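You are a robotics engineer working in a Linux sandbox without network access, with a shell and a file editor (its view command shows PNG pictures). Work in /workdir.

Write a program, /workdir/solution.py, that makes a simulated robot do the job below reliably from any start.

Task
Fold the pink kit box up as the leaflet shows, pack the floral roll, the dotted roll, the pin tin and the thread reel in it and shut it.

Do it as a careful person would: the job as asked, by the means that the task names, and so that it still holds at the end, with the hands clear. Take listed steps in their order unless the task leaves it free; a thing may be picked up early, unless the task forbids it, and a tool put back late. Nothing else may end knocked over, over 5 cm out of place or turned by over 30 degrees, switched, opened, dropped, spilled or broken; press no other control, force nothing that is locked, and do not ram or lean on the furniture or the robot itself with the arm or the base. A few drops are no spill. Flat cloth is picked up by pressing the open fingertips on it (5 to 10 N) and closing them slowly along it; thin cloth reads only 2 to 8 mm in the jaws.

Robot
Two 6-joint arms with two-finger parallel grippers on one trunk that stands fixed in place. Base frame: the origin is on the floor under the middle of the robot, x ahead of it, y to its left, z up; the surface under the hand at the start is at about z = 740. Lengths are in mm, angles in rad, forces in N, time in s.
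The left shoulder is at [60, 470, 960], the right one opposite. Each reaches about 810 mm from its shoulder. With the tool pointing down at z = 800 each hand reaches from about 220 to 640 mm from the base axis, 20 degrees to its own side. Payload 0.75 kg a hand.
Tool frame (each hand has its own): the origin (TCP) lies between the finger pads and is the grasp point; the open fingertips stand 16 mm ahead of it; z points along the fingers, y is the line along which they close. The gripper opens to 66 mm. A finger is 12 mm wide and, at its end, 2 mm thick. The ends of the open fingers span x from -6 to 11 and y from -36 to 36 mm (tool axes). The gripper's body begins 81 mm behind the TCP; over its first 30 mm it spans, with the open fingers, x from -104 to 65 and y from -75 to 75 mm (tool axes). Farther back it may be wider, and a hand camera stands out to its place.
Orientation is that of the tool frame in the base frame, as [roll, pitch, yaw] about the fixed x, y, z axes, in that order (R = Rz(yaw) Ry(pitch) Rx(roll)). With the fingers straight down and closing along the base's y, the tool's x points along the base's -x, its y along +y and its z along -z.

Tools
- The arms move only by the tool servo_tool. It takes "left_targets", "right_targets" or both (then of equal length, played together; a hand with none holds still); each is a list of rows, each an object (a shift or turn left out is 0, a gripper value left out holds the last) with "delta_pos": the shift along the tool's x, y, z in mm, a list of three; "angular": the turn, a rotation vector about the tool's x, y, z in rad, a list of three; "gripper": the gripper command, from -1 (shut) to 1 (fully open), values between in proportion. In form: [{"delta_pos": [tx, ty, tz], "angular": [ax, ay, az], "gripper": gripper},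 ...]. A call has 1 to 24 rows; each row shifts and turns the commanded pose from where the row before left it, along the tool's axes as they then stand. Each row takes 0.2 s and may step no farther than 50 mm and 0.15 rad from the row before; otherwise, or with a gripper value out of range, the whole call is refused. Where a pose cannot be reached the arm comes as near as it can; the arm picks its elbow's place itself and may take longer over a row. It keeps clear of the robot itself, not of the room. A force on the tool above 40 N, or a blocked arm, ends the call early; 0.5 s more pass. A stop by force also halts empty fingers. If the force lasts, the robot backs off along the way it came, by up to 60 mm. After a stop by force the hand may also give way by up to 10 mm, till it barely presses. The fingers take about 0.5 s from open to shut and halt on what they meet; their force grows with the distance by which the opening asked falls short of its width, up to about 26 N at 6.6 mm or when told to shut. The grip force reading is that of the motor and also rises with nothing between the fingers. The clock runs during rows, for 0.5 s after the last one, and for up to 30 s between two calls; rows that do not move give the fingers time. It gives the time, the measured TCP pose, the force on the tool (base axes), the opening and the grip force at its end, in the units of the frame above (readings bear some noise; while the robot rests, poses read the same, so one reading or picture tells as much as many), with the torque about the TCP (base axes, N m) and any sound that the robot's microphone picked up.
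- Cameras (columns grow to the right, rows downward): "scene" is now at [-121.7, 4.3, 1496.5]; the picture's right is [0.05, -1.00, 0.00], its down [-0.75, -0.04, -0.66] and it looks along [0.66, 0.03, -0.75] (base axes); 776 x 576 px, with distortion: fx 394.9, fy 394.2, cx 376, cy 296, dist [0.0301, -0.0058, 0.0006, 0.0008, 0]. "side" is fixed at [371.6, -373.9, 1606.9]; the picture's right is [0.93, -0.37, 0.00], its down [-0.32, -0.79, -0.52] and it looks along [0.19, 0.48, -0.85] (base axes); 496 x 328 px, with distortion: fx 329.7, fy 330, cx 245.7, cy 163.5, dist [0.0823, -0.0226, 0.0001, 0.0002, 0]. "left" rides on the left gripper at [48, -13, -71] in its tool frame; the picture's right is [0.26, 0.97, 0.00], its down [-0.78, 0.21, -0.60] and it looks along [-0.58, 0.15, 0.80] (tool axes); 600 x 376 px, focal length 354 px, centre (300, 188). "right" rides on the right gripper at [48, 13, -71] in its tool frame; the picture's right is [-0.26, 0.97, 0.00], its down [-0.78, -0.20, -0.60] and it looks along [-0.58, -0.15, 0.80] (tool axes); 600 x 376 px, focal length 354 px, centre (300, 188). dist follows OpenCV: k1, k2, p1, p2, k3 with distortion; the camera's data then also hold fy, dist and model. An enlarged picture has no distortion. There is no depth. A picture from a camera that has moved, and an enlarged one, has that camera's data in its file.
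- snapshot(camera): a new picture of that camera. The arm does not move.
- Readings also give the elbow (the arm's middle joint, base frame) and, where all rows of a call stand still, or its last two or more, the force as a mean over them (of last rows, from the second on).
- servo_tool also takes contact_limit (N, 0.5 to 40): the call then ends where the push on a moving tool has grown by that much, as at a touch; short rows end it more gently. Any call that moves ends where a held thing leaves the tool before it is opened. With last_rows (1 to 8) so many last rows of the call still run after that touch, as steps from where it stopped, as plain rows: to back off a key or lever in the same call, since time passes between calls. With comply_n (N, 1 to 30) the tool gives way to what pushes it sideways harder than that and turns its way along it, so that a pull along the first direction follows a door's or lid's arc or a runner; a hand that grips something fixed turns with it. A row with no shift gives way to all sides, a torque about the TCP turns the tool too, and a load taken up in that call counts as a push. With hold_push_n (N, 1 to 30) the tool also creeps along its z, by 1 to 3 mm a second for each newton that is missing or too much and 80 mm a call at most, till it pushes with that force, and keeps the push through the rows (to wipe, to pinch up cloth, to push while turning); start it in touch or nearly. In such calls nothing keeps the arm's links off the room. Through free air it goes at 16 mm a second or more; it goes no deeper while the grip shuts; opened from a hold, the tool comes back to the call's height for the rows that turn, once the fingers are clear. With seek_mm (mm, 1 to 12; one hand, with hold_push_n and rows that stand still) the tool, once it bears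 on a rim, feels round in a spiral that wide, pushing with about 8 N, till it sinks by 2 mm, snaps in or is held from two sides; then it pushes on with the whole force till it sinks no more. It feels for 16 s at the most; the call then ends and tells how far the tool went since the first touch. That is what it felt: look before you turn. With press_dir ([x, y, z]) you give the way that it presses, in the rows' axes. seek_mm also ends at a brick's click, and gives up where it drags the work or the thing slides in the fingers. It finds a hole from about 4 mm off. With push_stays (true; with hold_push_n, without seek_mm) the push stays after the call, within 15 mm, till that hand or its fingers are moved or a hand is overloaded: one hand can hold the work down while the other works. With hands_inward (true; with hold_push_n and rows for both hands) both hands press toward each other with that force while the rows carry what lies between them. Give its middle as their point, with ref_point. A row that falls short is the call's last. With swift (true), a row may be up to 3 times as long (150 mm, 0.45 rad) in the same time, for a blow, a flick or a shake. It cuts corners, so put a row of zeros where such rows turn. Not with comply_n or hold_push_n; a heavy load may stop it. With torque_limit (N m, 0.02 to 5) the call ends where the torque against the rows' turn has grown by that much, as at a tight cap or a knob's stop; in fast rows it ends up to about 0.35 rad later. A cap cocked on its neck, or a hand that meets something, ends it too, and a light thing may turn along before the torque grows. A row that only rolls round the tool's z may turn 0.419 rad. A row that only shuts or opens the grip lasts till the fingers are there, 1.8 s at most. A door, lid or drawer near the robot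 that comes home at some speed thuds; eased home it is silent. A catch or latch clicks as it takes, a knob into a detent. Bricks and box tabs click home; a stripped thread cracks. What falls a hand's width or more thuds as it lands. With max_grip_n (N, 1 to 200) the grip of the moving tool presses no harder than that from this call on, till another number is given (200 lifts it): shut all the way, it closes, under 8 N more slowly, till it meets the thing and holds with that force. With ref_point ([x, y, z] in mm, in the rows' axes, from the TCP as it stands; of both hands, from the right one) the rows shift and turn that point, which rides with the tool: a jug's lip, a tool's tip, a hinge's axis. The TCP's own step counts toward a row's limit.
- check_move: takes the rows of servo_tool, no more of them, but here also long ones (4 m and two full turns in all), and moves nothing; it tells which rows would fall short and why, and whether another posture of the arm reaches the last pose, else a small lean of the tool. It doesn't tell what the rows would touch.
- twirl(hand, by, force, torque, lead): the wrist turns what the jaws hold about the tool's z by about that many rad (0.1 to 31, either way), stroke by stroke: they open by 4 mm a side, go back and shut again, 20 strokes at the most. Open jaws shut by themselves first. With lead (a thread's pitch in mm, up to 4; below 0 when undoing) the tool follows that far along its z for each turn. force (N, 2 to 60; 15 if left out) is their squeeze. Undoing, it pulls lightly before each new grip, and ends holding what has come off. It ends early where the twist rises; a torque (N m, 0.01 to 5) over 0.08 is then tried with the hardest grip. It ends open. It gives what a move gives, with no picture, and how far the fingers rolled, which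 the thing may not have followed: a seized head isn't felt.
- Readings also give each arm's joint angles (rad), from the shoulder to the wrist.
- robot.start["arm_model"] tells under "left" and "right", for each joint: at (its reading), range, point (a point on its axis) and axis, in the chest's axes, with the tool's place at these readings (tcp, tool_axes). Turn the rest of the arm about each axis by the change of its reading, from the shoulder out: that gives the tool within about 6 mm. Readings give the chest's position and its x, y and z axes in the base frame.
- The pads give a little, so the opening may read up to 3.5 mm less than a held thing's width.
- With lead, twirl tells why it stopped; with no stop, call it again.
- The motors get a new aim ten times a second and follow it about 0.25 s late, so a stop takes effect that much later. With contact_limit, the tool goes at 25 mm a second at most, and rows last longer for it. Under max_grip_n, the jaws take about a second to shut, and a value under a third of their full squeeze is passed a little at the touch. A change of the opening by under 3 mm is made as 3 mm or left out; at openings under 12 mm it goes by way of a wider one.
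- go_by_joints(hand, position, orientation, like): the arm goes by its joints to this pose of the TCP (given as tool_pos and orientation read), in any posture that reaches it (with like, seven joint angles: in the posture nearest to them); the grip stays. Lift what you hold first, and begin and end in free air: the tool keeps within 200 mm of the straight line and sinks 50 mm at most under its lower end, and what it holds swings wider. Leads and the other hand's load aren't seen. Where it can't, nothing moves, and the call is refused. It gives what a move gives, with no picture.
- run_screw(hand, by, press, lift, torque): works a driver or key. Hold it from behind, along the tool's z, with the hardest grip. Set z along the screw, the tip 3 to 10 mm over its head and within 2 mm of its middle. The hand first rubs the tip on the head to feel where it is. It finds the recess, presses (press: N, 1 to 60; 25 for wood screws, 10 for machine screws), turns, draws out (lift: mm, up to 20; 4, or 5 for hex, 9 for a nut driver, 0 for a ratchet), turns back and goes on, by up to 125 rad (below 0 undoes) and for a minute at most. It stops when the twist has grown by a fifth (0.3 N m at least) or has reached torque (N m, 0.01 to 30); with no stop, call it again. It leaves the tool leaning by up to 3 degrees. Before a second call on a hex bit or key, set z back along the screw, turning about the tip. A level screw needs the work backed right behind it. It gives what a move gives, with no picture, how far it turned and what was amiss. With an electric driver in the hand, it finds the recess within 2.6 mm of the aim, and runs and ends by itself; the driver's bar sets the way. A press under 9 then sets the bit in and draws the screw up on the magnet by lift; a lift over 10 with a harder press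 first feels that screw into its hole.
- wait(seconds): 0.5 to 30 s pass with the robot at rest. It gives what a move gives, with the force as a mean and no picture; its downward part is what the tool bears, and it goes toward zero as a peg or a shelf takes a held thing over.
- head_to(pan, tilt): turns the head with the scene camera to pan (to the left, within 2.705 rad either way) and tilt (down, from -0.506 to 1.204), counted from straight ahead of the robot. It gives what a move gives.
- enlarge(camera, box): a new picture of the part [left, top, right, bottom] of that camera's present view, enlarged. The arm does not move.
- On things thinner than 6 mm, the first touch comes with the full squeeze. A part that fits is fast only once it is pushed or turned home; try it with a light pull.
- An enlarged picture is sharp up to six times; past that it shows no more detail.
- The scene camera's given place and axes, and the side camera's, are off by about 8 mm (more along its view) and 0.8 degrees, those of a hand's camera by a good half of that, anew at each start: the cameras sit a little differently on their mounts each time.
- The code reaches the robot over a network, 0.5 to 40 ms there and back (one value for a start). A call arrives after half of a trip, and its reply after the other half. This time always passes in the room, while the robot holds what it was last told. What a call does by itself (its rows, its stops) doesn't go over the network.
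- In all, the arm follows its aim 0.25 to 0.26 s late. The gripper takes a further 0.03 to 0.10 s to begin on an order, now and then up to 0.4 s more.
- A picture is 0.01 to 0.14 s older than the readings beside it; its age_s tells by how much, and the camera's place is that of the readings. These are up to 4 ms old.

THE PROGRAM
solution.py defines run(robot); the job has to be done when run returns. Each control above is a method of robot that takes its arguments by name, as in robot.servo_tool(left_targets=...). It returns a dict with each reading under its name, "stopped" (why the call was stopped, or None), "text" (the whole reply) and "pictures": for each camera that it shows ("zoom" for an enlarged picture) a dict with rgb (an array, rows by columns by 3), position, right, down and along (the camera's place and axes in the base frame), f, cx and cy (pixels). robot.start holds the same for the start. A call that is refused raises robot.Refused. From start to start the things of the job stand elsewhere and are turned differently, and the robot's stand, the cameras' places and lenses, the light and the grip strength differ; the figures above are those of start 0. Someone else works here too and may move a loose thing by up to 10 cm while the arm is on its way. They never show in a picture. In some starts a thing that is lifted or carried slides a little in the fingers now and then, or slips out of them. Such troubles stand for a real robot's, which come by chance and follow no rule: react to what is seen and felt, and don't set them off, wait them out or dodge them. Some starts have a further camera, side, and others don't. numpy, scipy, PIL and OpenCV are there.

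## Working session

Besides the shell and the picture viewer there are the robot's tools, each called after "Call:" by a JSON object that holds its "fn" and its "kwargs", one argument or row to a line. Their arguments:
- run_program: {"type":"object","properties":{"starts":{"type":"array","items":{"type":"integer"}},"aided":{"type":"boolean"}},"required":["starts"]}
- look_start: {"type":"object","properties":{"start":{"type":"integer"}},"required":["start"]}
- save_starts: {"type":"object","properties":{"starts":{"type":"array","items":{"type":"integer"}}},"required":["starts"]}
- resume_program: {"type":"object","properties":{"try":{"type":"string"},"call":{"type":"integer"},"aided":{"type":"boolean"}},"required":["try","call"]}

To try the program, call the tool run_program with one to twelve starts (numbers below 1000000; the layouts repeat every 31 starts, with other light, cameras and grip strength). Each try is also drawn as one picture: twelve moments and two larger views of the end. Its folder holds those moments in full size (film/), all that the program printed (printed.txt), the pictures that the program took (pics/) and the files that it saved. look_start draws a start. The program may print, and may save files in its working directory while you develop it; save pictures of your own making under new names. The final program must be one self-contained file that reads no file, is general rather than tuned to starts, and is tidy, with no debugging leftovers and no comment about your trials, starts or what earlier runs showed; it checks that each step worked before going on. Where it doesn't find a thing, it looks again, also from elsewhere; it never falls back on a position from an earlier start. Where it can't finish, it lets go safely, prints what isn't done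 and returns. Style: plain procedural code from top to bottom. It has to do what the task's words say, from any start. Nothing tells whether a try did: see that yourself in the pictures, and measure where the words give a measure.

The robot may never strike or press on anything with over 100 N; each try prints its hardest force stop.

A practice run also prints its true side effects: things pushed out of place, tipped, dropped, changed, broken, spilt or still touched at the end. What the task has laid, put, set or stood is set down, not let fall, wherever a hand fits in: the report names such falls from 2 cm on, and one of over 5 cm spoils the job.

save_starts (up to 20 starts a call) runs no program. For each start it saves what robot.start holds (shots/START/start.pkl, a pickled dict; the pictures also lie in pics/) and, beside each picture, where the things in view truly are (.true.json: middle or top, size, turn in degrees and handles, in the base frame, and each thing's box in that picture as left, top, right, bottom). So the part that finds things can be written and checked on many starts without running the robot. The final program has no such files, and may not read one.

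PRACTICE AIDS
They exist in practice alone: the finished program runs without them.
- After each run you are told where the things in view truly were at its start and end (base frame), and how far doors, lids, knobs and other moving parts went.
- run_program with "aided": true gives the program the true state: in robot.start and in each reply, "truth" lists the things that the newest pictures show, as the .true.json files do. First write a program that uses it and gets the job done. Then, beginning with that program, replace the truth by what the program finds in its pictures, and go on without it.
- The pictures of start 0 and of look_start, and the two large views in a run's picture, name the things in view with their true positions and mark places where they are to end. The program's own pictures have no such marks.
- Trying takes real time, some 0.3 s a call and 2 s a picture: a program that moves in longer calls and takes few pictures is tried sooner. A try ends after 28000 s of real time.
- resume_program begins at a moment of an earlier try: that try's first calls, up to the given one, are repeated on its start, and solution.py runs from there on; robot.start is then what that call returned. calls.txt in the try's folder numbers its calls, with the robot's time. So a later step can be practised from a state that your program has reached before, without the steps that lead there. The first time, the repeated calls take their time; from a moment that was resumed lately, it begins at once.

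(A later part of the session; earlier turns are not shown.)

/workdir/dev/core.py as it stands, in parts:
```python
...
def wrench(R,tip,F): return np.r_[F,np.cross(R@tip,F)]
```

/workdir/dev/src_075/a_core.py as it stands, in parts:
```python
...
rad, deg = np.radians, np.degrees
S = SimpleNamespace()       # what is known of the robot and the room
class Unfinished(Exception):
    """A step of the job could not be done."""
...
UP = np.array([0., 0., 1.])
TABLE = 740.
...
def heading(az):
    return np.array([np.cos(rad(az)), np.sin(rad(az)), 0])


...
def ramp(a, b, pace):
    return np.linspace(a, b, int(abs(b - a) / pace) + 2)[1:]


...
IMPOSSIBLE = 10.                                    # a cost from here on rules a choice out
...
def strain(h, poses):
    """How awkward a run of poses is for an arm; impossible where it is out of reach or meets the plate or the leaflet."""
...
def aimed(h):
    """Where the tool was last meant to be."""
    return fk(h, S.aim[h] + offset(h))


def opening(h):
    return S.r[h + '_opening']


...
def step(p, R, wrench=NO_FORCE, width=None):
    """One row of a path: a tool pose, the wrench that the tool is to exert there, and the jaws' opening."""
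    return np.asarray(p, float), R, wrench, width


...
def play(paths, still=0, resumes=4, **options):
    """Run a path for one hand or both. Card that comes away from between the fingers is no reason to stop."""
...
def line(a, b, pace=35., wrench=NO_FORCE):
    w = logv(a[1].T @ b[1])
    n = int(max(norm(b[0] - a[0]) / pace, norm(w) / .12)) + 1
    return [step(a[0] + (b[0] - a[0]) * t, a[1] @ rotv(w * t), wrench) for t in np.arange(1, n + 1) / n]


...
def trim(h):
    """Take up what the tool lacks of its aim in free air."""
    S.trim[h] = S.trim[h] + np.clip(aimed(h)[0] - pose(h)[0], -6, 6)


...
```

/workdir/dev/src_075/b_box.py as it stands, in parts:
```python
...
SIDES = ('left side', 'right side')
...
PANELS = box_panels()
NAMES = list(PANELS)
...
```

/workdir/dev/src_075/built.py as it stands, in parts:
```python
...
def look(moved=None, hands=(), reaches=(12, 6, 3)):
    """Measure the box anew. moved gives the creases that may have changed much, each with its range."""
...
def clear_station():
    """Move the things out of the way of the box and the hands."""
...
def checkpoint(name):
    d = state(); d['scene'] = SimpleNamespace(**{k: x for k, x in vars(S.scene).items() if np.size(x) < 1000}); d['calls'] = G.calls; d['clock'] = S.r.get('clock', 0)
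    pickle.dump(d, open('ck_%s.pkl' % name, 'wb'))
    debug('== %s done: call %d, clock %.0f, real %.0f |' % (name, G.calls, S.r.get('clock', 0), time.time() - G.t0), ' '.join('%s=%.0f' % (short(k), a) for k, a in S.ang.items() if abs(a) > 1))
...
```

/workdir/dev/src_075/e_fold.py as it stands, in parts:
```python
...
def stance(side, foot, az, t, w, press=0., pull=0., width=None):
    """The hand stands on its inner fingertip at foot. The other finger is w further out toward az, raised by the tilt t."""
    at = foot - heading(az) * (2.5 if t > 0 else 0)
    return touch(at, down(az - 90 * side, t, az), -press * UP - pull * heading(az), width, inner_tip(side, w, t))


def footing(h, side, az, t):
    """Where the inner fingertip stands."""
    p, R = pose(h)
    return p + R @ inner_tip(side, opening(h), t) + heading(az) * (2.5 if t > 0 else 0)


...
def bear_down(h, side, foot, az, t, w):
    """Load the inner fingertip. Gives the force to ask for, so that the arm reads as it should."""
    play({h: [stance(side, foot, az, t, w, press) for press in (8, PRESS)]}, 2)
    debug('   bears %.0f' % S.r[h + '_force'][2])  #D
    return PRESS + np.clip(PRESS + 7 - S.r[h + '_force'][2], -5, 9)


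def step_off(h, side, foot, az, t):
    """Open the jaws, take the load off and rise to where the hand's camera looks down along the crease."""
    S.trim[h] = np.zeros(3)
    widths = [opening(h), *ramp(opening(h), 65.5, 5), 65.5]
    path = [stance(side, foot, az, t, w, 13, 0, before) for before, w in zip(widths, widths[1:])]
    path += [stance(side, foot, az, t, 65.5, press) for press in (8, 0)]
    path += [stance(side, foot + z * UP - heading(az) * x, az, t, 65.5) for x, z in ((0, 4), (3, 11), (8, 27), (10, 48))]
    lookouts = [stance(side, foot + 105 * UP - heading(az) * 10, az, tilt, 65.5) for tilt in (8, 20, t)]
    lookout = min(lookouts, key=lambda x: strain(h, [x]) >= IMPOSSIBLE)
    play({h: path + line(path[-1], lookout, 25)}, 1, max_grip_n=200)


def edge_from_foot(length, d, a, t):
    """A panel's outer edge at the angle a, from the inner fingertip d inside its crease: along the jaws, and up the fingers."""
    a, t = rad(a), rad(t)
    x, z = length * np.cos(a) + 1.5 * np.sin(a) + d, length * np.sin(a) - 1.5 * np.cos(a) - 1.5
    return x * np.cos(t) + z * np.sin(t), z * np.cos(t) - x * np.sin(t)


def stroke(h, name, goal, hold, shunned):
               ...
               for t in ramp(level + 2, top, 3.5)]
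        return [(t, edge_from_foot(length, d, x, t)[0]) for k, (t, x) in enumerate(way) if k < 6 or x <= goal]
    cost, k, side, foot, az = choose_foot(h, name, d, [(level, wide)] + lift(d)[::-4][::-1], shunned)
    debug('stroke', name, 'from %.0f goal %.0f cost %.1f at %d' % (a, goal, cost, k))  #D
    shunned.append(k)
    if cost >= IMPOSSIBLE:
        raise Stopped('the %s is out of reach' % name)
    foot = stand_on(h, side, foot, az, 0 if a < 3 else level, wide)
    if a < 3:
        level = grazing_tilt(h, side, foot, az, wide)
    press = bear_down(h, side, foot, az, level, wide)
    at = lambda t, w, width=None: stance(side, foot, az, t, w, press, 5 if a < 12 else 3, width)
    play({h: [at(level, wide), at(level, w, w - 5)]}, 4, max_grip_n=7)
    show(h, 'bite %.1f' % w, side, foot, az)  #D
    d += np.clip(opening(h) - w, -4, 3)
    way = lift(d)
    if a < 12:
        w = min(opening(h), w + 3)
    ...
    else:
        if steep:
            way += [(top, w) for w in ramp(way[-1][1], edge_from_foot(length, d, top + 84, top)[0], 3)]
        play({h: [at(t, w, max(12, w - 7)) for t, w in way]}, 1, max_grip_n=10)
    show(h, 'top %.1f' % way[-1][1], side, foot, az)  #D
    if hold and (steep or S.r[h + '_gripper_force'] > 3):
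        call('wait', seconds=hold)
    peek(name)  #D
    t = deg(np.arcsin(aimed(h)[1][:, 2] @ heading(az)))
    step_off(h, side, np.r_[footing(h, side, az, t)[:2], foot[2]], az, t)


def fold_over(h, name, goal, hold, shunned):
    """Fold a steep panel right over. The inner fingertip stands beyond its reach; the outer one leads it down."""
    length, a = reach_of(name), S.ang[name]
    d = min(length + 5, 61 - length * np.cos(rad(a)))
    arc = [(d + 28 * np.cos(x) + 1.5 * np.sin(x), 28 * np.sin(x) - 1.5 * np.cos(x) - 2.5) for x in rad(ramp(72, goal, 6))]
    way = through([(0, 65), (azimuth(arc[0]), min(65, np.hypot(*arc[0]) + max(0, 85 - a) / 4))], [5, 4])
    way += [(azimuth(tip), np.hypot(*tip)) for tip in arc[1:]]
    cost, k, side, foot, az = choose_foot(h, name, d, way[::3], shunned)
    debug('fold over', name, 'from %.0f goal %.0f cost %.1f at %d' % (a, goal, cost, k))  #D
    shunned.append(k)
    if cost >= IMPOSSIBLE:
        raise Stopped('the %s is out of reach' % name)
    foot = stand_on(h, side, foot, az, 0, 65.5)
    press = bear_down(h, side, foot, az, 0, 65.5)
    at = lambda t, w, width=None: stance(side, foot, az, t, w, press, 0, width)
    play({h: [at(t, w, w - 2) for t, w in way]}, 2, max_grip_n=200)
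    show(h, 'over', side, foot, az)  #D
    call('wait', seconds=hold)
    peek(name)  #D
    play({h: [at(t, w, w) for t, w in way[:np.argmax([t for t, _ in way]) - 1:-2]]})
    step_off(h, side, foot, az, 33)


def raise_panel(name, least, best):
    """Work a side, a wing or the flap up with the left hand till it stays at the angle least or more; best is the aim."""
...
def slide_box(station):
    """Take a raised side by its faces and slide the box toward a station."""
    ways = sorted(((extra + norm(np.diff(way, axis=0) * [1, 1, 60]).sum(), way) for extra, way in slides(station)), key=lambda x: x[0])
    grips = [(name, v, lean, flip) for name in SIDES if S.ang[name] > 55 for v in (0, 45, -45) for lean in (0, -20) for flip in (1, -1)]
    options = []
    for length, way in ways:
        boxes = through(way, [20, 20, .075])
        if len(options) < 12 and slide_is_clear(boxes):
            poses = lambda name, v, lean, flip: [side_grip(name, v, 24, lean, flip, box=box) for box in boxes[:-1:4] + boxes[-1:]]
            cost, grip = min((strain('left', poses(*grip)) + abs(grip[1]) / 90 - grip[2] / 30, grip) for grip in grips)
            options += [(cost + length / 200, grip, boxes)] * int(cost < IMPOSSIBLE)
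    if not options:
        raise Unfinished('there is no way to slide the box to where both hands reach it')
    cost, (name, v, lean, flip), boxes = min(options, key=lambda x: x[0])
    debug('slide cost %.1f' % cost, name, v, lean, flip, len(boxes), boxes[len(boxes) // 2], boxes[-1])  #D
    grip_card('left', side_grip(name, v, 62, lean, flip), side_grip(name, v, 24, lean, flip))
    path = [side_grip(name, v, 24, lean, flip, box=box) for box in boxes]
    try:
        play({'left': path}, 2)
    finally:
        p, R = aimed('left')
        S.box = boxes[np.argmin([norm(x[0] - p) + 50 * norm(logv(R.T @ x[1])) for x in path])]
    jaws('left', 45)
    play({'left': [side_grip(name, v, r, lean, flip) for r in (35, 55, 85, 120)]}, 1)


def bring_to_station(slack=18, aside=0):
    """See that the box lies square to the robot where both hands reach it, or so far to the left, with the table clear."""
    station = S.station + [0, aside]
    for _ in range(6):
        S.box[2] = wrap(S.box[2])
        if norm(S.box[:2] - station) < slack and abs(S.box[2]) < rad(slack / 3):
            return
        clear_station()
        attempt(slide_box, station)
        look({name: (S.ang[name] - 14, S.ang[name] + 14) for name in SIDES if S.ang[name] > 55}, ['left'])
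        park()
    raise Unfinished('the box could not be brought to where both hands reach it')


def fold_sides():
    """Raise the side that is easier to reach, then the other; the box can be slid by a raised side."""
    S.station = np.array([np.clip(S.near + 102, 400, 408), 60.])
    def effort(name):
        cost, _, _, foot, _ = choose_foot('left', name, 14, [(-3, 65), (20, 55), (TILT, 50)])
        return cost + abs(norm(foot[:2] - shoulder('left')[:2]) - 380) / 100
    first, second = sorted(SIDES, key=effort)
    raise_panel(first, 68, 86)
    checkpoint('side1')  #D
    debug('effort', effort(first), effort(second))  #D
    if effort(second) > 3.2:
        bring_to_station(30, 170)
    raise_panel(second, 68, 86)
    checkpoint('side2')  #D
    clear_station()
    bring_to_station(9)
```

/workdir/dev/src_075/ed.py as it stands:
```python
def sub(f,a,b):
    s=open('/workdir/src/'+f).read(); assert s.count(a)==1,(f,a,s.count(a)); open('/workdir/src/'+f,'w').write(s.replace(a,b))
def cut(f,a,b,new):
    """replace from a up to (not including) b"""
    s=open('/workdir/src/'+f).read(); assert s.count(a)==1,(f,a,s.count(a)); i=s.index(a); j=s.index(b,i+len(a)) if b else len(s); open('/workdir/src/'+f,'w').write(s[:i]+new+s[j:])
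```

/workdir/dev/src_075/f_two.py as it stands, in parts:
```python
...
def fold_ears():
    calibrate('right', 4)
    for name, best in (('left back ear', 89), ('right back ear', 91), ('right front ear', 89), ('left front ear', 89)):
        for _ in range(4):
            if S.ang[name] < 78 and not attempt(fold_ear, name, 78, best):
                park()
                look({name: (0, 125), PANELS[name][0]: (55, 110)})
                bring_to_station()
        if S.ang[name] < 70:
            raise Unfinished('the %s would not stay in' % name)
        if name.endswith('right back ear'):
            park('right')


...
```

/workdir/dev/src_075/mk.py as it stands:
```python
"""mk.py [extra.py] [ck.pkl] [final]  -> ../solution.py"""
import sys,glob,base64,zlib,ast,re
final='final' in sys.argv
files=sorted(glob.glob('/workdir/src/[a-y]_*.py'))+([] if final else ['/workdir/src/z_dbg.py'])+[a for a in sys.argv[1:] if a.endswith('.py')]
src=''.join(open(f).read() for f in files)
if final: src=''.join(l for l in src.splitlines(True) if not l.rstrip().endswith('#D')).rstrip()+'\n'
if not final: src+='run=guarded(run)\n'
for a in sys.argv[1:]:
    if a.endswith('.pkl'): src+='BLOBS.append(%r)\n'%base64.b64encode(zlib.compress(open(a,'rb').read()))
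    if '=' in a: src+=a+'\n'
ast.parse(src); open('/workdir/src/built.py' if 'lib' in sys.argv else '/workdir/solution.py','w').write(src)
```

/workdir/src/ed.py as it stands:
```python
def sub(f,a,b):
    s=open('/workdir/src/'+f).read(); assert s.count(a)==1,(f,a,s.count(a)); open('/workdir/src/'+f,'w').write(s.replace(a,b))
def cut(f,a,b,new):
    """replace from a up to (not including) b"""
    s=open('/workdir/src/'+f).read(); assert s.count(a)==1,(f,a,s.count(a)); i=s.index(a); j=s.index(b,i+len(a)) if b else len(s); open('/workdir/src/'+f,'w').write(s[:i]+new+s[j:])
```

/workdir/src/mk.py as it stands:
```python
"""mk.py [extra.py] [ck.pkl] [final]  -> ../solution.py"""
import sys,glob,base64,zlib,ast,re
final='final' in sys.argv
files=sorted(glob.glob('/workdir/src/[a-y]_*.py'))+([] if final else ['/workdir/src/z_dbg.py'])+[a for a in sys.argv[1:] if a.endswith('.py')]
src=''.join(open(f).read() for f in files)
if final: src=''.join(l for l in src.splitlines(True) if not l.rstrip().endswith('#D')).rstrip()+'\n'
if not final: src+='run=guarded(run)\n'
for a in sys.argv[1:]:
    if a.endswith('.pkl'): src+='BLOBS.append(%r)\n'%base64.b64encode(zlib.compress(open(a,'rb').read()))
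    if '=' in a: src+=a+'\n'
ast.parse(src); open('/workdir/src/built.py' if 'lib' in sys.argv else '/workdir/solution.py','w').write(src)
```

```bash
cd /workdir/src; cat > /tmp/e.py <<'E'
from ed import *
cut('e_fold.py','def step_off(','def edge_from_foot','''def step_off(h, side, foot, az, tries=2):
    """Ease the load, open the jaws, and rise inward to where the hand's camera looks down along the crease."""
    try:
        play({h: [step(*aimed(h), S.wrench[h] * .55)] * 2})
        t = deg(np.arcsin(aimed(h)[1][:, 2] @ heading(az)))
        foot, S.trim[h] = np.r_[footing(h, side, az, t)[:2], foot[2]], np.zeros(3)
        widths = [opening(h), *ramp(opening(h), 65.5, 5), 65.5]
        path = [stance(side, foot, az, t, w, 12, 0, before) for before, w in zip(widths, widths[1:])]
        path += [stance(side, foot, az, t, 65.5, press) for press in (7, 0)]
        path += [stance(side, foot + z * UP - heading(az) * x, az, t, 65.5) for x, z in ((0, 4), (3, 11), (8, 27), (10, 48))]
        lookouts = [stance(side, foot + 105 * UP - heading(az) * 10, az, tilt, 65.5) for tilt in (8, 20, t)]
        lookout = min(lookouts, key=lambda x: strain(h, [x]) >= IMPOSSIBLE)
        play({h: path + line(path[-1], lookout, 25)}, 1, max_grip_n=200)
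    except Stopped:
        if not tries or aimed(h)[0][2] > TABLE + 45:
            raise
        step_off(h, side, foot, az, tries - 1)


''')
s=open('e_fold.py').read()
a=s.index("    if a < 3:\n        level = grazing_tilt"); b=s.index("    t = deg(np.arcsin(aimed(h)[1][:, 2] @ heading(az)))\n    step_off(h, side, np.r_[footing")
c=s.index("\n\ndef fold_over")
body=''.join('    '+l+'\n' for l in s[a:b].splitlines())
s=s[:a]+'    try:\n'+body+'    finally:\n        step_off(h, side, foot, az)\n'+s[c:]
a=s.index("    press = bear_down(h, side, foot, az, 0, 65.5)"); b=s.index("    step_off(h, side, foot, az, 33)\n")
body=''.join('    '+l+'\n' for l in s[a:b].splitlines())
s=s[:a]+'    try:\n'+body+'    finally:\n        step_off(h, side, foot, az)\n'+s[b+len("    step_off(h, side, foot, az, 33)\n"):]
open('e_fold.py','w').write(s)
sub('e_fold.py',"look({name: (S.ang[name] - 14, S.ang[name] + 14) for name in SIDES if S.ang[name] > 55}, ['left'])","look({name: (20, 104) for name in SIDES if name in S.bent and S.ang[name] > 20}, ['left'])")
cut('e_fold.py',"    first, second = sorted(SIDES, key=effort)","    bring_to_station(9)","""    for _ in range(4):
        for name in sorted(SIDES, key=effort):
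            if S.ang[name] < 68 and effort(name) > 3.2 and max(S.ang[side] for side in SIDES) > 55:
                bring_to_station(30, 170)
            raise_panel(name, 68, 86)
            checkpoint('side%d' % (1 + (min(S.ang[side] for side in SIDES) > 55)))  #D
        clear_station()
""")
sub('e_fold.py',"""        clear_station()
    bring_to_station(9)
""","""        clear_station()
        bring_to_station(9)
        if min(S.ang[name] for name in SIDES) > 64:
            return
    raise Unfinished('the sides would not stay up')
""")
sub('f_two.py',"""                look({name: (0, 125), PANELS[name][0]: (55, 110)})
""","""                side = PANELS[name][0]
                look({name: (0, 125), side: (20, 104)})
                if S.ang[side] < 60 and all(S.ang[ear] < 20 for ear in NAMES if PANELS[ear][0] == side):
                    fold_sides()
""")
E
PYTHONPATH=. python3 /tmp/e.py; sed -n '/^def stroke/,/^def raise_panel/p' e_fold.py | sed -n '22,80p'; tail -22 e_fold.py
```

```text
        raise Stopped('the %s is out of reach' % name)
    foot = stand_on(h, side, foot, az, 0 if a < 3 else level, wide)
    try:
        if a < 3:
            level = grazing_tilt(h, side, foot, az, wide)
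        press = bear_down(h, side, foot, az, level, wide)
        at = lambda t, w, width=None: stance(side, foot, az, t, w, press, 5 if a < 12 else 3, width)
        play({h: [at(level, wide), at(level, w, w - 5)]}, 4, max_grip_n=7)
        show(h, 'bite %.1f' % w, side, foot, az)  #D
        d += np.clip(opening(h) - w, -4, 3)
        way = lift(d)
        if a < 12:
            w = min(opening(h), w + 3)
            play({h: [at(level + t, w, w - 9) for t in (0, 0, .4, .8, 1.3, 2)]}, 1, max_grip_n=14)
            play({h: [at(t, w) for t, w in way[:5]]})
            show(h, 'lift', side, foot, az)  #D
            if S.r[h + '_gripper_force'] > 3:
                play({h: [at(t, w, w - 10) for t, w in way[5:]]}, 1, max_grip_n=11)
        else:
            if steep:
                way += [(top, w) for w in ramp(way[-1][1], edge_from_foot(length, d, top + 84, top)[0], 3)]
            play({h: [at(t, w, max(12, w - 7)) for t, w in way]}, 1, max_grip_n=10)
        show(h, 'top %.1f' % way[-1][1], side, foot, az)  #D
        if hold and (steep or S.r[h + '_gripper_force'] > 3):
            call('wait', seconds=hold)
        peek(name)  #D
    finally:
        step_off(h, side, foot, az)


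def fold_over(h, name, goal, hold, shunned):
    """Fold a steep panel right over. The inner fingertip stands beyond its reach; the outer one leads it down."""
    length, a = reach_of(name), S.ang[name]
    d = min(length + 5, 61 - length * np.cos(rad(a)))
    arc = [(d + 28 * np.cos(x) + 1.5 * np.sin(x), 28 * np.sin(x) - 1.5 * np.cos(x) - 2.5) for x in rad(ramp(72, goal, 6))]
    way = through([(0, 65), (azimuth(arc[0]), min(65, np.hypot(*arc[0]) + max(0, 85 - a) / 4))], [5, 4])
    way += [(azimuth(tip), np.hypot(*tip)) for tip in arc[1:]]
    cost, k, side, foot, az = choose_foot(h, name, d, way[::3], shunned)
    debug('fold over', name, 'from %.0f goal %.0f cost %.1f at %d' % (a, goal, cost, k))  #D
    shunned.append(k)
    if cost >= IMPOSSIBLE:
        raise Stopped('the %s is out of reach' % name)
    foot = stand_on(h, side, foot, az, 0, 65.5)
    try:
        press = bear_down(h, side, foot, az, 0, 65.5)
        at = lambda t, w, width=None: stance(side, foot, az, t, w, press, 0, width)
        play({h: [at(t, w, w - 2) for t, w in way]}, 2, max_grip_n=200)
        show(h, 'over', side, foot, az)  #D
        call('wait', seconds=hold)
        peek(name)  #D
        play({h: [at(t, w, w) for t, w in way[:np.argmax([t for t, _ in way]) - 1:-2]]})
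    finally:
        step_off(h, side, foot, az)


def raise_panel(name, least, best):
    raise Unfinished('the box could not be brought to where both hands reach it')


def fold_sides():
    """Raise the side that is easier to reach, then the other; the box can be slid by a raised side."""
    S.station = np.array([np.clip(S.near + 102, 400, 408), 60.])
    def effort(name):
        cost, _, _, foot, _ = choose_foot('left', name, 14, [(-3, 65), (20, 55), (TILT, 50)])
        return cost + abs(norm(foot[:2] - shoulder('left')[:2]) - 380) / 100
    for _ in range(4):
        for name in sorted(SIDES, key=effort):
            if S.ang[name] < 68 and effort(name) > 3.2 and max(S.ang[side] for side in SIDES) > 55:
                bring_to_station(30, 170)
            raise_panel(name, 68, 86)
            checkpoint('side%d' % (1 + (min(S.ang[side] for side in SIDES) > 55)))  #D
        clear_station()
        bring_to_station(9)
        if min(S.ang[name] for name in SIDES) > 64:
            return
    raise Unfinished('the sides would not stay up')
```

```bash
cd /workdir/src; python3 mk.py lib; python3 dry.py 5 0 2>&1 | cut -c1-120 | grep -v jump; python3 mk.py; rm -rf /workdir/dev/src_076; cp -r /workdir/src /workdir/dev/src_076; df -h /workdir | tail -1; du -sh /workdir/runs
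```

```text
===== 5 [313. 300.] -81.0
   done calls 368 t 1005 cpu 12
===== 0 [550. 267.] 4.0
   done calls 366 t 1003 cpu 9
/dev/vda        252G   11G   71G  14% /
9.4G	/workdir/runs
```

Call:
{"fn": "run_program", "kwargs": {
  "starts": [67,68,41,42,43,44,45,46,48,49],
  "aided": true
}}

```text
start 67: the program ran to its end; ended at 559 s after 287 calls; force stops 0; side effects: none; picture: runs/076_start67/film.png
truly, at the start (base frame, mm): pink kit box middle [312.0, 300.0, 741.0], turned -81.0 degrees; floral roll middle [422.0, 34.0, 754.0], turned 33.0 degrees; pink kit box inside top [314.0, 300.0, 743.0], turned -81.0 degrees; dotted roll middle [392.0, -101.0, 754.0], turned 8.0 degrees; pin tin middle [288.0, -53.0, 750.0], turned -113.0 degrees; thread reel middle [277.0, 33.0, 757.0], turned -157.0 degrees; pink kit box back wall middle [410.0, 316.0, 741.0], turned to -0.0 degrees (shut 90.0, open 0.0); pink kit box right back ear middle [430.0, 193.0, 741.0], turned to 0.0 degrees (shut 90.0, open 0.0); pink kit box lid middle [503.0, 331.0, 741.0], turned to 0.0 degrees (shut 90.0, open 0.0); pink kit box left back ear middle [390.0, 438.0, 741.0], turned to 0.0 degrees (shut 90.0, open 0.0); pink kit box right side middle [333.0, 177.0, 741.0], turned to 0.0 degrees (shut 90.0, open 0.0); pink kit box right lid wing middle [525.0, 219.0, 741.0], turned to 0.0 degrees (shut 90.0, open 0.0); pink kit box left side middle [292.0, 422.0, 741.0], turned to 0.0 degrees (shut 90.0, open 0.0); pink kit box left lid wing middle [488.0, 444.0, 741.0], turned to 0.0 degrees (shut 90.0, open 0.0); pink kit box front wall middle [215.0, 284.0, 741.0], turned to -0.0 degrees (shut 90.0, open 0.0); pink kit box lid flap middle [592.0, 346.0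, 741.0], turned to 0.0 degrees (shut 90.0, open 0.0)
truly, at the end (base frame, mm): pink kit box middle [393.0, 62.0, 742.0], turned -1.0 degrees; floral roll middle [407.0, -260.0, 754.0], turned 1.0 degrees; pink kit box inside top [393.0, 64.0, 743.0], turned -1.0 degrees; dotted roll middle [488.0, -199.0, 754.0], turned -1.0 degrees; pin tin middle [289.0, -243.0, 750.0], turned -1.0 degrees; thread reel middle [286.0, -156.0, 757.0], turned -123.0 degrees; pink kit box lid flap middle [397.0, 345.0, 742.0], turned to 0.0 degrees (shut 90.0, open 0.0); pink kit box left lid wing middle [281.0, 260.0, 742.0], turned to 0.0 degrees (shut 90.0, open 0.0); pink kit box lid middle [396.0, 255.0, 742.0], turned to 0.0 degrees (shut 90.0, open 0.0); pink kit box inner wall middle [391.0, -88.0, 742.0], turned to -0.0 degrees (shut 90.0, open 0.0); pink kit box right lid wing middle [510.0, 257.0, 742.0], turned to 0.1 degrees (shut 90.0, open 0.0); pink kit box wall top middle [392.0, -63.0, 742.0], turned to 0.0 degrees (shut 90.0, open 0.0); pink kit box left front ear middle [282.0, -38.0, 763.0], turned to -10.1 degrees (shut 90.0, open 0.0); pink kit box left back ear middle [315.0, 136.0, 767.0], turned to 89.7 degrees (shut 90.0, open 0.0); pink kit box back wall middle [394.0, 161.0, 742.0], turned to -0.0 degrees (shut 90.0, open 0.0); pink kit box front wall middle [392.0, -37.0, 742.0], turned to 0.3 degrees (shut 90.0, open 0.0)
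truly, parts that move: pink kit box back wall turns from 90 (shut) to 0 (open) degrees: -0 at the start, -0.5 to 0.4 on the way, -0 at the end; pink kit box right back ear turns from 90 (shut) to 0 (open) degrees: 0 at the start, -16 to 0 on the way, -3 at the end; pink kit box lid turns from 90 (shut) to 0 (open) degrees: 0 at the start, -0.1 to 0.1 on the way, 0 at the end; pink kit box left back ear turns from 90 (shut) to 0 (open) degrees: 0 at the start, -12.1 to 150.4 on the way, 89.7 at the end; pink kit box right side turns from 90 (shut) to 0 (open) degrees: 0 at the start, 0 to 141.7 on the way, 72.6 at the end; pink kit box right lid wing turns from 90 (shut) to 0 (open) degrees: 0 at the start, 0 to 0.1 on the way, 0.1 at the end; pink kit box left side turns from 90 (shut) to 0 (open) degrees: 0 at the start, 0 to 140.1 on the way, 82 at the end; pink kit box left lid wing turns from 90 (shut) to 0 (open) degrees: 0 at the start, 0 to 0 on the way, 0 at the end
Gave up, as the right back ear would not stay in. Not done: turning the ears in, folding the front wall, folding the lid's wings and flap, packing the things, shutting the lid.

start 68: the program ran to its end; ended at 1519 s after 988 calls; force stops 1, the hardest at 45 N; side effects: none; picture: runs/076_start68/film.png
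truly, at the start (base frame, mm): pink kit box middle [337.0, 288.0, 741.0], turned -66.0 degrees; floral roll middle [377.0, 52.0, 754.0], turned 144.0 degrees; pink kit box inside top [339.0, 288.0, 743.0], turned -66.0 degrees; dotted roll middle [492.0, -29.0, 754.0], turned -15.0 degrees; pin tin middle [269.0, -93.0, 750.0], turned -95.0 degrees; thread reel middle [270.0, 18.0, 757.0], turned 170.0 degrees; pink kit box back wall middle [428.0, 328.0, 741.0], turned to -0.0 degrees (shut 90.0, open 0.0); pink kit box lid middle [514.0, 367.0, 741.0], turned to 0.0 degrees (shut 90.0, open 0.0); pink kit box left lid wing middle [470.0, 472.0, 741.0], turned to 0.0 degrees (shut 90.0, open 0.0); pink kit box left back ear middle [377.0, 441.0, 741.0], turned to 0.0 degrees (shut 90.0, open 0.0); pink kit box lid flap middle [595.0, 403.0, 741.0], turned to 0.0 degrees (shut 90.0, open 0.0); pink kit box left side middle [287.0, 401.0, 741.0], turned to 0.0 degrees (shut 90.0, open 0.0); pink kit box right lid wing middle [563.0, 263.0, 741.0], turned to 0.0 degrees (shut 90.0, open 0.0); pink kit box right back ear middle [478.0, 215.0, 741.0], turned to 0.0 degrees (shut 90.0, open 0.0); pink kit box right front ear middle [295.0, 133.0, 741.0], turned to -0.0 degrees (shut 90.0, open 0.0); pink kit box right side middle [388.0, 174.0, 741.0], turned to 0.0 degrees (shut 90.0, open 0.0)
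truly, at the end (base frame, mm): pink kit box middle [400.0, 43.0, 742.0], turned 0.0 degrees; floral roll middle [457.0, 45.0, 757.0], turned 1.0 degrees; pink kit box inside top [400.0, 44.0, 743.0], turned 0.0 degrees; dotted roll middle [343.0, 44.0, 757.0], turned 0.0 degrees; pin tin middle [399.0, 29.0, 753.0], turned 1.0 degrees; thread reel middle [397.0, 87.0, 760.0], turned 170.0 degrees; pink kit box left front ear middle [327.0, -31.0, 764.0], turned to 89.6 degrees (shut 90.0, open 0.0); pink kit box wall top middle [400.0, -31.0, 786.0], turned to 94.9 degrees (shut 90.0, open 0.0); pink kit box front wall middle [400.0, -34.0, 764.0], turned to 89.4 degrees (shut 90.0, open 0.0); pink kit box inner wall middle [400.0, -27.0, 764.0], turned to 84.2 degrees (shut 90.0, open 0.0); pink kit box lid flap middle [400.0, -23.0, 762.0], turned to 84.4 degrees (shut 90.0, open 0.0); pink kit box left back ear middle [324.0, 116.0, 764.0], turned to 89.5 degrees (shut 90.0, open 0.0); pink kit box back wall middle [400.0, 120.0, 764.0], turned to 87.4 degrees (shut 90.0, open 0.0); pink kit box right front ear middle [473.0, -31.0, 763.0], turned to 89.6 degrees (shut 90.0, open 0.0); pink kit box right back ear middle [475.0, 116.0, 763.0], turned to 89.5 degrees (shut 90.0, open 0.0); pink kit box left side middle [298.0, 42.0, 764.0], turned to 89.8 degrees (shut 90.0, open 0.0)
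truly, parts that move: pink kit box back wall turns from 90 (shut) to 0 (open) degrees: -0 at the start, -0.5 to 90.6 on the way, 87.4 at the end; pink kit box lid turns from 90 (shut) to 0 (open) degrees: 0 at the start, -0.2 to 95.2 on the way, 95.2 at the end; pink kit box left lid wing turns from 90 (shut) to 0 (open) degrees: 0 at the start, 0 to 166.5 on the way, 99 at the end; pink kit box left back ear turns from 90 (shut) to 0 (open) degrees: 0 at the start, -13.2 to 155.2 on the way, 89.5 at the end; pink kit box lid flap turns from 90 (shut) to 0 (open) degrees: 0 at the start, 0 to 113.6 on the way, 84.4 at the end; pink kit box left side turns from 90 (shut) to 0 (open) degrees: 0 at the start, 0 to 141.5 on the way, 89.8 at the end; pink kit box right lid wing turns from 90 (shut) to 0 (open) degrees: 0 at the start, 0 to 172 on the way, 102.4 at the end; pink kit box right back ear turns from 90 (shut) to 0 (open) degrees: 0 at the start, -11.9 to 154.1 on the way, 89.5 at the end
The box is folded, packed and shut.

start 41: the program ran to its end; ended at 1095 s after 564 calls; force stops 2, the hardest at 50 N; side effects: none; picture: runs/076_start41/film.png
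truly, at the start (base frame, mm): pink kit box middle [435.0, 302.0, 741.0], turned -14.0 degrees; floral roll middle [483.0, 47.0, 754.0], turned -84.0 degrees; pink kit box inside top [436.0, 304.0, 743.0], turned -14.0 degrees; dotted roll middle [530.0, -42.0, 754.0], turned -56.0 degrees; pin tin middle [329.0, -100.0, 750.0], turned -71.0 degrees; thread reel middle [360.0, -1.0, 757.0], turned -174.0 degrees; pink kit box back wall middle [459.0, 398.0, 741.0], turned to -0.0 degrees (shut 90.0, open 0.0); pink kit box left back ear middle [339.0, 428.0, 741.0], turned to 0.0 degrees (shut 90.0, open 0.0); pink kit box left side middle [315.0, 332.0, 741.0], turned to 0.0 degrees (shut 90.0, open 0.0); pink kit box lid middle [482.0, 490.0, 741.0], turned to 0.0 degrees (shut 90.0, open 0.0); pink kit box left lid wing middle [372.0, 520.0, 741.0], turned to 0.0 degrees (shut 90.0, open 0.0); pink kit box front wall middle [411.0, 206.0, 741.0], turned to -0.0 degrees (shut 90.0, open 0.0); pink kit box left front ear middle [290.0, 233.0, 741.0], turned to -0.0 degrees (shut 90.0, open 0.0); pink kit box right back ear middle [579.0, 368.0, 741.0], turned to 0.0 degrees (shut 90.0, open 0.0); pink kit box right side middle [556.0, 272.0, 741.0], turned to 0.0 degrees (shut 90.0, open 0.0); pink kit box wall top middle [405.0, 181.0, 741.0], turned to -0.0 degrees (shut 90.0, open 0.0)
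truly, at the end (base frame, mm): pink kit box middle [392.0, 51.0, 741.0], turned 0.0 degrees; floral roll middle [448.0, 60.0, 757.0], turned 0.0 degrees; pink kit box inside top [392.0, 52.0, 743.0], turned 0.0 degrees; dotted roll middle [332.0, 56.0, 757.0], turned 0.0 degrees; pin tin middle [390.0, 34.0, 753.0], turned 2.0 degrees; thread reel middle [392.0, 96.0, 760.0], turned -84.0 degrees; pink kit box left front ear middle [319.0, -23.0, 764.0], turned to 89.6 degrees (shut 90.0, open 0.0); pink kit box wall top middle [392.0, -23.0, 786.0], turned to 94.6 degrees (shut 90.0, open 0.0); pink kit box front wall middle [392.0, -26.0, 764.0], turned to 89.4 degrees (shut 90.0, open 0.0); pink kit box left back ear middle [316.0, 124.0, 764.0], turned to 89.4 degrees (shut 90.0, open 0.0); pink kit box inner wall middle [392.0, -19.0, 764.0], turned to 84.5 degrees (shut 90.0, open 0.0); pink kit box back wall middle [392.0, 128.0, 764.0], turned to 87.4 degrees (shut 90.0, open 0.0); pink kit box lid flap middle [392.0, -15.0, 762.0], turned to 84.4 degrees (shut 90.0, open 0.0); pink kit box right front ear middle [464.0, -23.0, 763.0], turned to 89.6 degrees (shut 90.0, open 0.0); pink kit box right back ear middle [467.0, 124.0, 763.0], turned to 89.9 degrees (shut 90.0, open 0.0); pink kit box left side middle [290.0, 51.0, 764.0], turned to 89.8 degrees (shut 90.0, open 0.0)
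truly, parts that move: pink kit box back wall turns from 90 (shut) to 0 (open) degrees: -0 at the start, -0.3 to 90.7 on the way, 87.4 at the end; pink kit box left back ear turns from 90 (shut) to 0 (open) degrees: 0 at the start, -12.4 to 153.2 on the way, 89.4 at the end; pink kit box left side turns from 90 (shut) to 0 (open) degrees: 0 at the start, 0 to 140.4 on the way, 89.8 at the end; pink kit box lid turns from 90 (shut) to 0 (open) degrees: 0 at the start, -0.1 to 95.2 on the way, 95.2 at the end; pink kit box left lid wing turns from 90 (shut) to 0 (open) degrees: 0 at the start, 0 to 169.5 on the way, 100.7 at the end; pink kit box front wall turns from 90 (shut) to 0 (open) degrees: -0 at the start, -0.1 to 92.6 on the way, 89.4 at the end; pink kit box left front ear turns from 90 (shut) to 0 (open) degrees: -0 at the start, -12.4 to 154.2 on the way, 89.6 at the end; pink kit box right back ear turns from 90 (shut) to 0 (open) degrees: 0 at the start, -8.8 to 161.3 on the way, 89.9 at the end
The box is folded, packed and shut.

start 42: the program ran to its end; ended at 1003 s after 511 calls; force stops 0; side effects: none; picture: runs/076_start42/film.png
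truly, at the start (base frame, mm): pink kit box middle [376.0, 364.0, 741.0], turned -57.0 degrees; floral roll middle [481.0, 45.0, 754.0], turned 134.0 degrees; pink kit box inside top [377.0, 365.0, 743.0], turned -57.0 degrees; dotted roll middle [496.0, -62.0, 754.0], turned -81.0 degrees; pin tin middle [331.0, -64.0, 750.0], turned -93.0 degrees; thread reel middle [384.0, 36.0, 757.0], turned 166.0 degrees; pink kit box front wall middle [292.0, 311.0, 741.0], turned to -0.0 degrees (shut 90.0, open 0.0); pink kit box wall top middle [270.0, 297.0, 741.0], turned to -0.0 degrees (shut 90.0, open 0.0); pink kit box right side middle [443.0, 260.0, 741.0], turned to 0.0 degrees (shut 90.0, open 0.0); pink kit box inner wall middle [249.0, 283.0, 741.0], turned to 0.0 degrees (shut 90.0, open 0.0); pink kit box right front ear middle [357.0, 205.0, 741.0], turned to -0.0 degrees (shut 90.0, open 0.0); pink kit box back wall middle [459.0, 418.0, 741.0], turned to -0.0 degrees (shut 90.0, open 0.0); pink kit box left side middle [309.0, 469.0, 741.0], turned to 0.0 degrees (shut 90.0, open 0.0); pink kit box left front ear middle [223.0, 414.0, 741.0], turned to -0.0 degrees (shut 90.0, open 0.0); pink kit box right back ear middle [526.0, 313.0, 741.0], turned to 0.0 degrees (shut 90.0, open 0.0); pink kit box left back ear middle [392.0, 522.0, 741.0], turned to 0.0 degrees (shut 90.0, open 0.0)
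truly, at the end (base frame, mm): pink kit box middle [376.0, 50.0, 741.0], turned 1.0 degrees; floral roll middle [432.0, 58.0, 757.0], turned -179.0 degrees; pink kit box inside top [376.0, 52.0, 743.0], turned 1.0 degrees; dotted roll middle [317.0, 52.0, 757.0], turned 1.0 degrees; pin tin middle [376.0, 36.0, 753.0], turned 1.0 degrees; thread reel middle [375.0, 90.0, 760.0], turned -103.0 degrees; pink kit box wall top middle [376.0, -23.0, 786.0], turned to 94.9 degrees (shut 90.0, open 0.0); pink kit box left front ear middle [303.0, -24.0, 764.0], turned to 89.6 degrees (shut 90.0, open 0.0); pink kit box front wall middle [376.0, -27.0, 764.0], turned to 89.4 degrees (shut 90.0, open 0.0); pink kit box left back ear middle [299.0, 123.0, 764.0], turned to 89.4 degrees (shut 90.0, open 0.0); pink kit box back wall middle [375.0, 128.0, 764.0], turned to 87.4 degrees (shut 90.0, open 0.0); pink kit box inner wall middle [376.0, -19.0, 764.0], turned to 84.2 degrees (shut 90.0, open 0.0); pink kit box lid flap middle [376.0, -15.0, 762.0], turned to 84.4 degrees (shut 90.0, open 0.0); pink kit box right front ear middle [449.0, -23.0, 763.0], turned to 89.6 degrees (shut 90.0, open 0.0); pink kit box right back ear middle [450.0, 124.0, 763.0], turned to 89.5 degrees (shut 90.0, open 0.0); pink kit box lid middle [376.0, 57.0, 783.0], turned to 95.2 degrees (shut 90.0, open 0.0)
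truly, parts that move: pink kit box front wall turns from 90 (shut) to 0 (open) degrees: -0 at the start, -0.1 to 91.4 on the way, 89.4 at the end; pink kit box wall top turns from 90 (shut) to 0 (open) degrees: -0 at the start, -0 to 95 on the way, 94.9 at the end; pink kit box right side turns from 90 (shut) to 0 (open) degrees: 0 at the start, 0 to 142.6 on the way, 91.5 at the end; pink kit box inner wall turns from 90 (shut) to 0 (open) degrees: 0 at the start, 0 to 111.2 on the way, 84.2 at the end; pink kit box right front ear turns from 90 (shut) to 0 (open) degrees: -0 at the start, -18.4 to 143.1 on the way, 89.6 at the end; pink kit box back wall turns from 90 (shut) to 0 (open) degrees: -0 at the start, -0.9 to 90.6 on the way, 87.4 at the end; pink kit box left side turns from 90 (shut) to 0 (open) degrees: 0 at the start, 0 to 138.3 on the way, 89.8 at the end; pink kit box left front ear turns from 90 (shut) to 0 (open) degrees: -0 at the start, -8 to 142.6 on the way, 89.6 at the end
The box is folded, packed and shut.

start 43: the program ran to its end; ended at 960 s after 508 calls; force stops 1, the hardest at 45 N; side effects: none; picture: runs/076_start43/film.png
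truly, at the start (base frame, mm): pink kit box middle [446.0, 244.0, 741.0], turned 41.0 degrees; floral roll middle [453.0, -50.0, 754.0], turned -172.0 degrees; pink kit box inside top [445.0, 245.0, 743.0], turned 41.0 degrees; dotted roll middle [500.0, -196.0, 754.0], turned -12.0 degrees; pin tin middle [316.0, -161.0, 750.0], turned -93.0 degrees; thread reel middle [369.0, -98.0, 757.0], turned -139.0 degrees; pink kit box left side middle [352.0, 163.0, 741.0], turned to 0.0 degrees (shut 90.0, open 0.0); pink kit box left front ear middle [419.0, 86.0, 741.0], turned to -0.0 degrees (shut 90.0, open 0.0); pink kit box left back ear middle [288.0, 238.0, 741.0], turned to 0.0 degrees (shut 90.0, open 0.0); pink kit box front wall middle [511.0, 169.0, 741.0], turned to -0.0 degrees (shut 90.0, open 0.0); pink kit box back wall middle [381.0, 319.0, 741.0], turned to -0.0 degrees (shut 90.0, open 0.0); pink kit box wall top middle [528.0, 149.0, 741.0], turned to -0.0 degrees (shut 90.0, open 0.0); pink kit box inner wall middle [545.0, 130.0, 741.0], turned to 0.0 degrees (shut 90.0, open 0.0); pink kit box left lid wing middle [232.0, 318.0, 741.0], turned to 0.0 degrees (shut 90.0, open 0.0); pink kit box right side middle [540.0, 325.0, 741.0], turned to 0.0 degrees (shut 90.0, open 0.0); pink kit box lid middle [320.0, 390.0, 741.0], turned to 0.0 degrees (shut 90.0, open 0.0)
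truly, at the end (base frame, mm): pink kit box middle [400.0, 52.0, 741.0], turned 0.0 degrees; floral roll middle [458.0, 58.0, 757.0], turned -180.0 degrees; pink kit box inside top [400.0, 54.0, 743.0], turned 0.0 degrees; dotted roll middle [341.0, 53.0, 757.0], turned 1.0 degrees; pin tin middle [399.0, 33.0, 753.0], turned -1.0 degrees; thread reel middle [397.0, 94.0, 760.0], turned -109.0 degrees; pink kit box left front ear middle [327.0, -22.0, 764.0], turned to 89.6 degrees (shut 90.0, open 0.0); pink kit box wall top middle [400.0, -22.0, 786.0], turned to 94.8 degrees (shut 90.0, open 0.0); pink kit box front wall middle [400.0, -25.0, 764.0], turned to 89.4 degrees (shut 90.0, open 0.0); pink kit box left back ear middle [323.0, 125.0, 764.0], turned to 89.4 degrees (shut 90.0, open 0.0); pink kit box inner wall middle [400.0, -18.0, 764.0], turned to 84.3 degrees (shut 90.0, open 0.0); pink kit box back wall middle [399.0, 130.0, 764.0], turned to 87.4 degrees (shut 90.0, open 0.0); pink kit box lid flap middle [400.0, -13.0, 762.0], turned to 84.4 degrees (shut 90.0, open 0.0); pink kit box right front ear middle [472.0, -21.0, 763.0], turned to 89.6 degrees (shut 90.0, open 0.0); pink kit box right back ear middle [475.0, 126.0, 763.0], turned to 89.4 degrees (shut 90.0, open 0.0); pink kit box left side middle [298.0, 51.0, 764.0], turned to 89.8 degrees (shut 90.0, open 0.0)
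truly, parts that move: pink kit box left side turns from 90 (shut) to 0 (open) degrees: 0 at the start, 0 to 139.5 on the way, 89.8 at the end; pink kit box left front ear turns from 90 (shut) to 0 (open) degrees: -0 at the start, -10.6 to 147 on the way, 89.6 at the end; pink kit box left back ear turns from 90 (shut) to 0 (open) degrees: 0 at the start, -10.6 to 151.7 on the way, 89.4 at the end; pink kit box front wall turns from 90 (shut) to 0 (open) degrees: -0 at the start, -0.1 to 90.7 on the way, 89.4 at the end; pink kit box back wall turns from 90 (shut) to 0 (open) degrees: -0 at the start, -0.7 to 90.6 on the way, 87.4 at the end; pink kit box wall top turns from 90 (shut) to 0 (open) degrees: -0 at the start, -0 to 94.9 on the way, 94.8 at the end; pink kit box inner wall turns from 90 (shut) to 0 (open) degrees: 0 at the start, 0 to 113 on the way, 84.3 at the end; pink kit box left lid wing turns from 90 (shut) to 0 (open) degrees: 0 at the start, 0 to 167.1 on the way, 99.4 at the end
The box is folded, packed and shut.

start 44: the program ran to its end; ended at 1070 s after 538 calls; force stops 0; side effects: none; picture: runs/076_start44/film.png
truly, at the start (base frame, mm): pink kit box middle [369.0, 365.0, 741.0], turned 26.0 degrees; floral roll middle [374.0, 53.0, 754.0], turned -21.0 degrees; pink kit box inside top [368.0, 366.0, 743.0], turned 26.0 degrees; dotted roll middle [494.0, -83.0, 754.0], turned 122.0 degrees; pin tin middle [319.0, -97.0, 750.0], turned -84.0 degrees; thread reel middle [296.0, 2.0, 757.0], turned -148.0 degrees; pink kit box front wall middle [412.0, 275.0, 741.0], turned to -0.0 degrees (shut 90.0, open 0.0); pink kit box wall top middle [423.0, 252.0, 741.0], turned to -0.0 degrees (shut 90.0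, open 0.0); pink kit box inner wall middle [434.0, 229.0, 741.0], turned to 0.0 degrees (shut 90.0, open 0.0); pink kit box right front ear middle [525.0, 326.0, 741.0], turned to -0.0 degrees (shut 90.0, open 0.0); pink kit box right side middle [481.0, 418.0, 741.0], turned to 0.0 degrees (shut 90.0, open 0.0); pink kit box left front ear middle [301.0, 219.0, 741.0], turned to -0.0 degrees (shut 90.0, open 0.0); pink kit box left side middle [257.0, 311.0, 741.0], turned to 0.0 degrees (shut 90.0, open 0.0); pink kit box back wall middle [326.0, 454.0, 741.0], turned to -0.0 degrees (shut 90.0, open 0.0); pink kit box right back ear middle [438.0, 507.0, 741.0], turned to 0.0 degrees (shut 90.0, open 0.0); pink kit box left back ear middle [214.0, 400.0, 741.0], turned to 0.0 degrees (shut 90.0, open 0.0)
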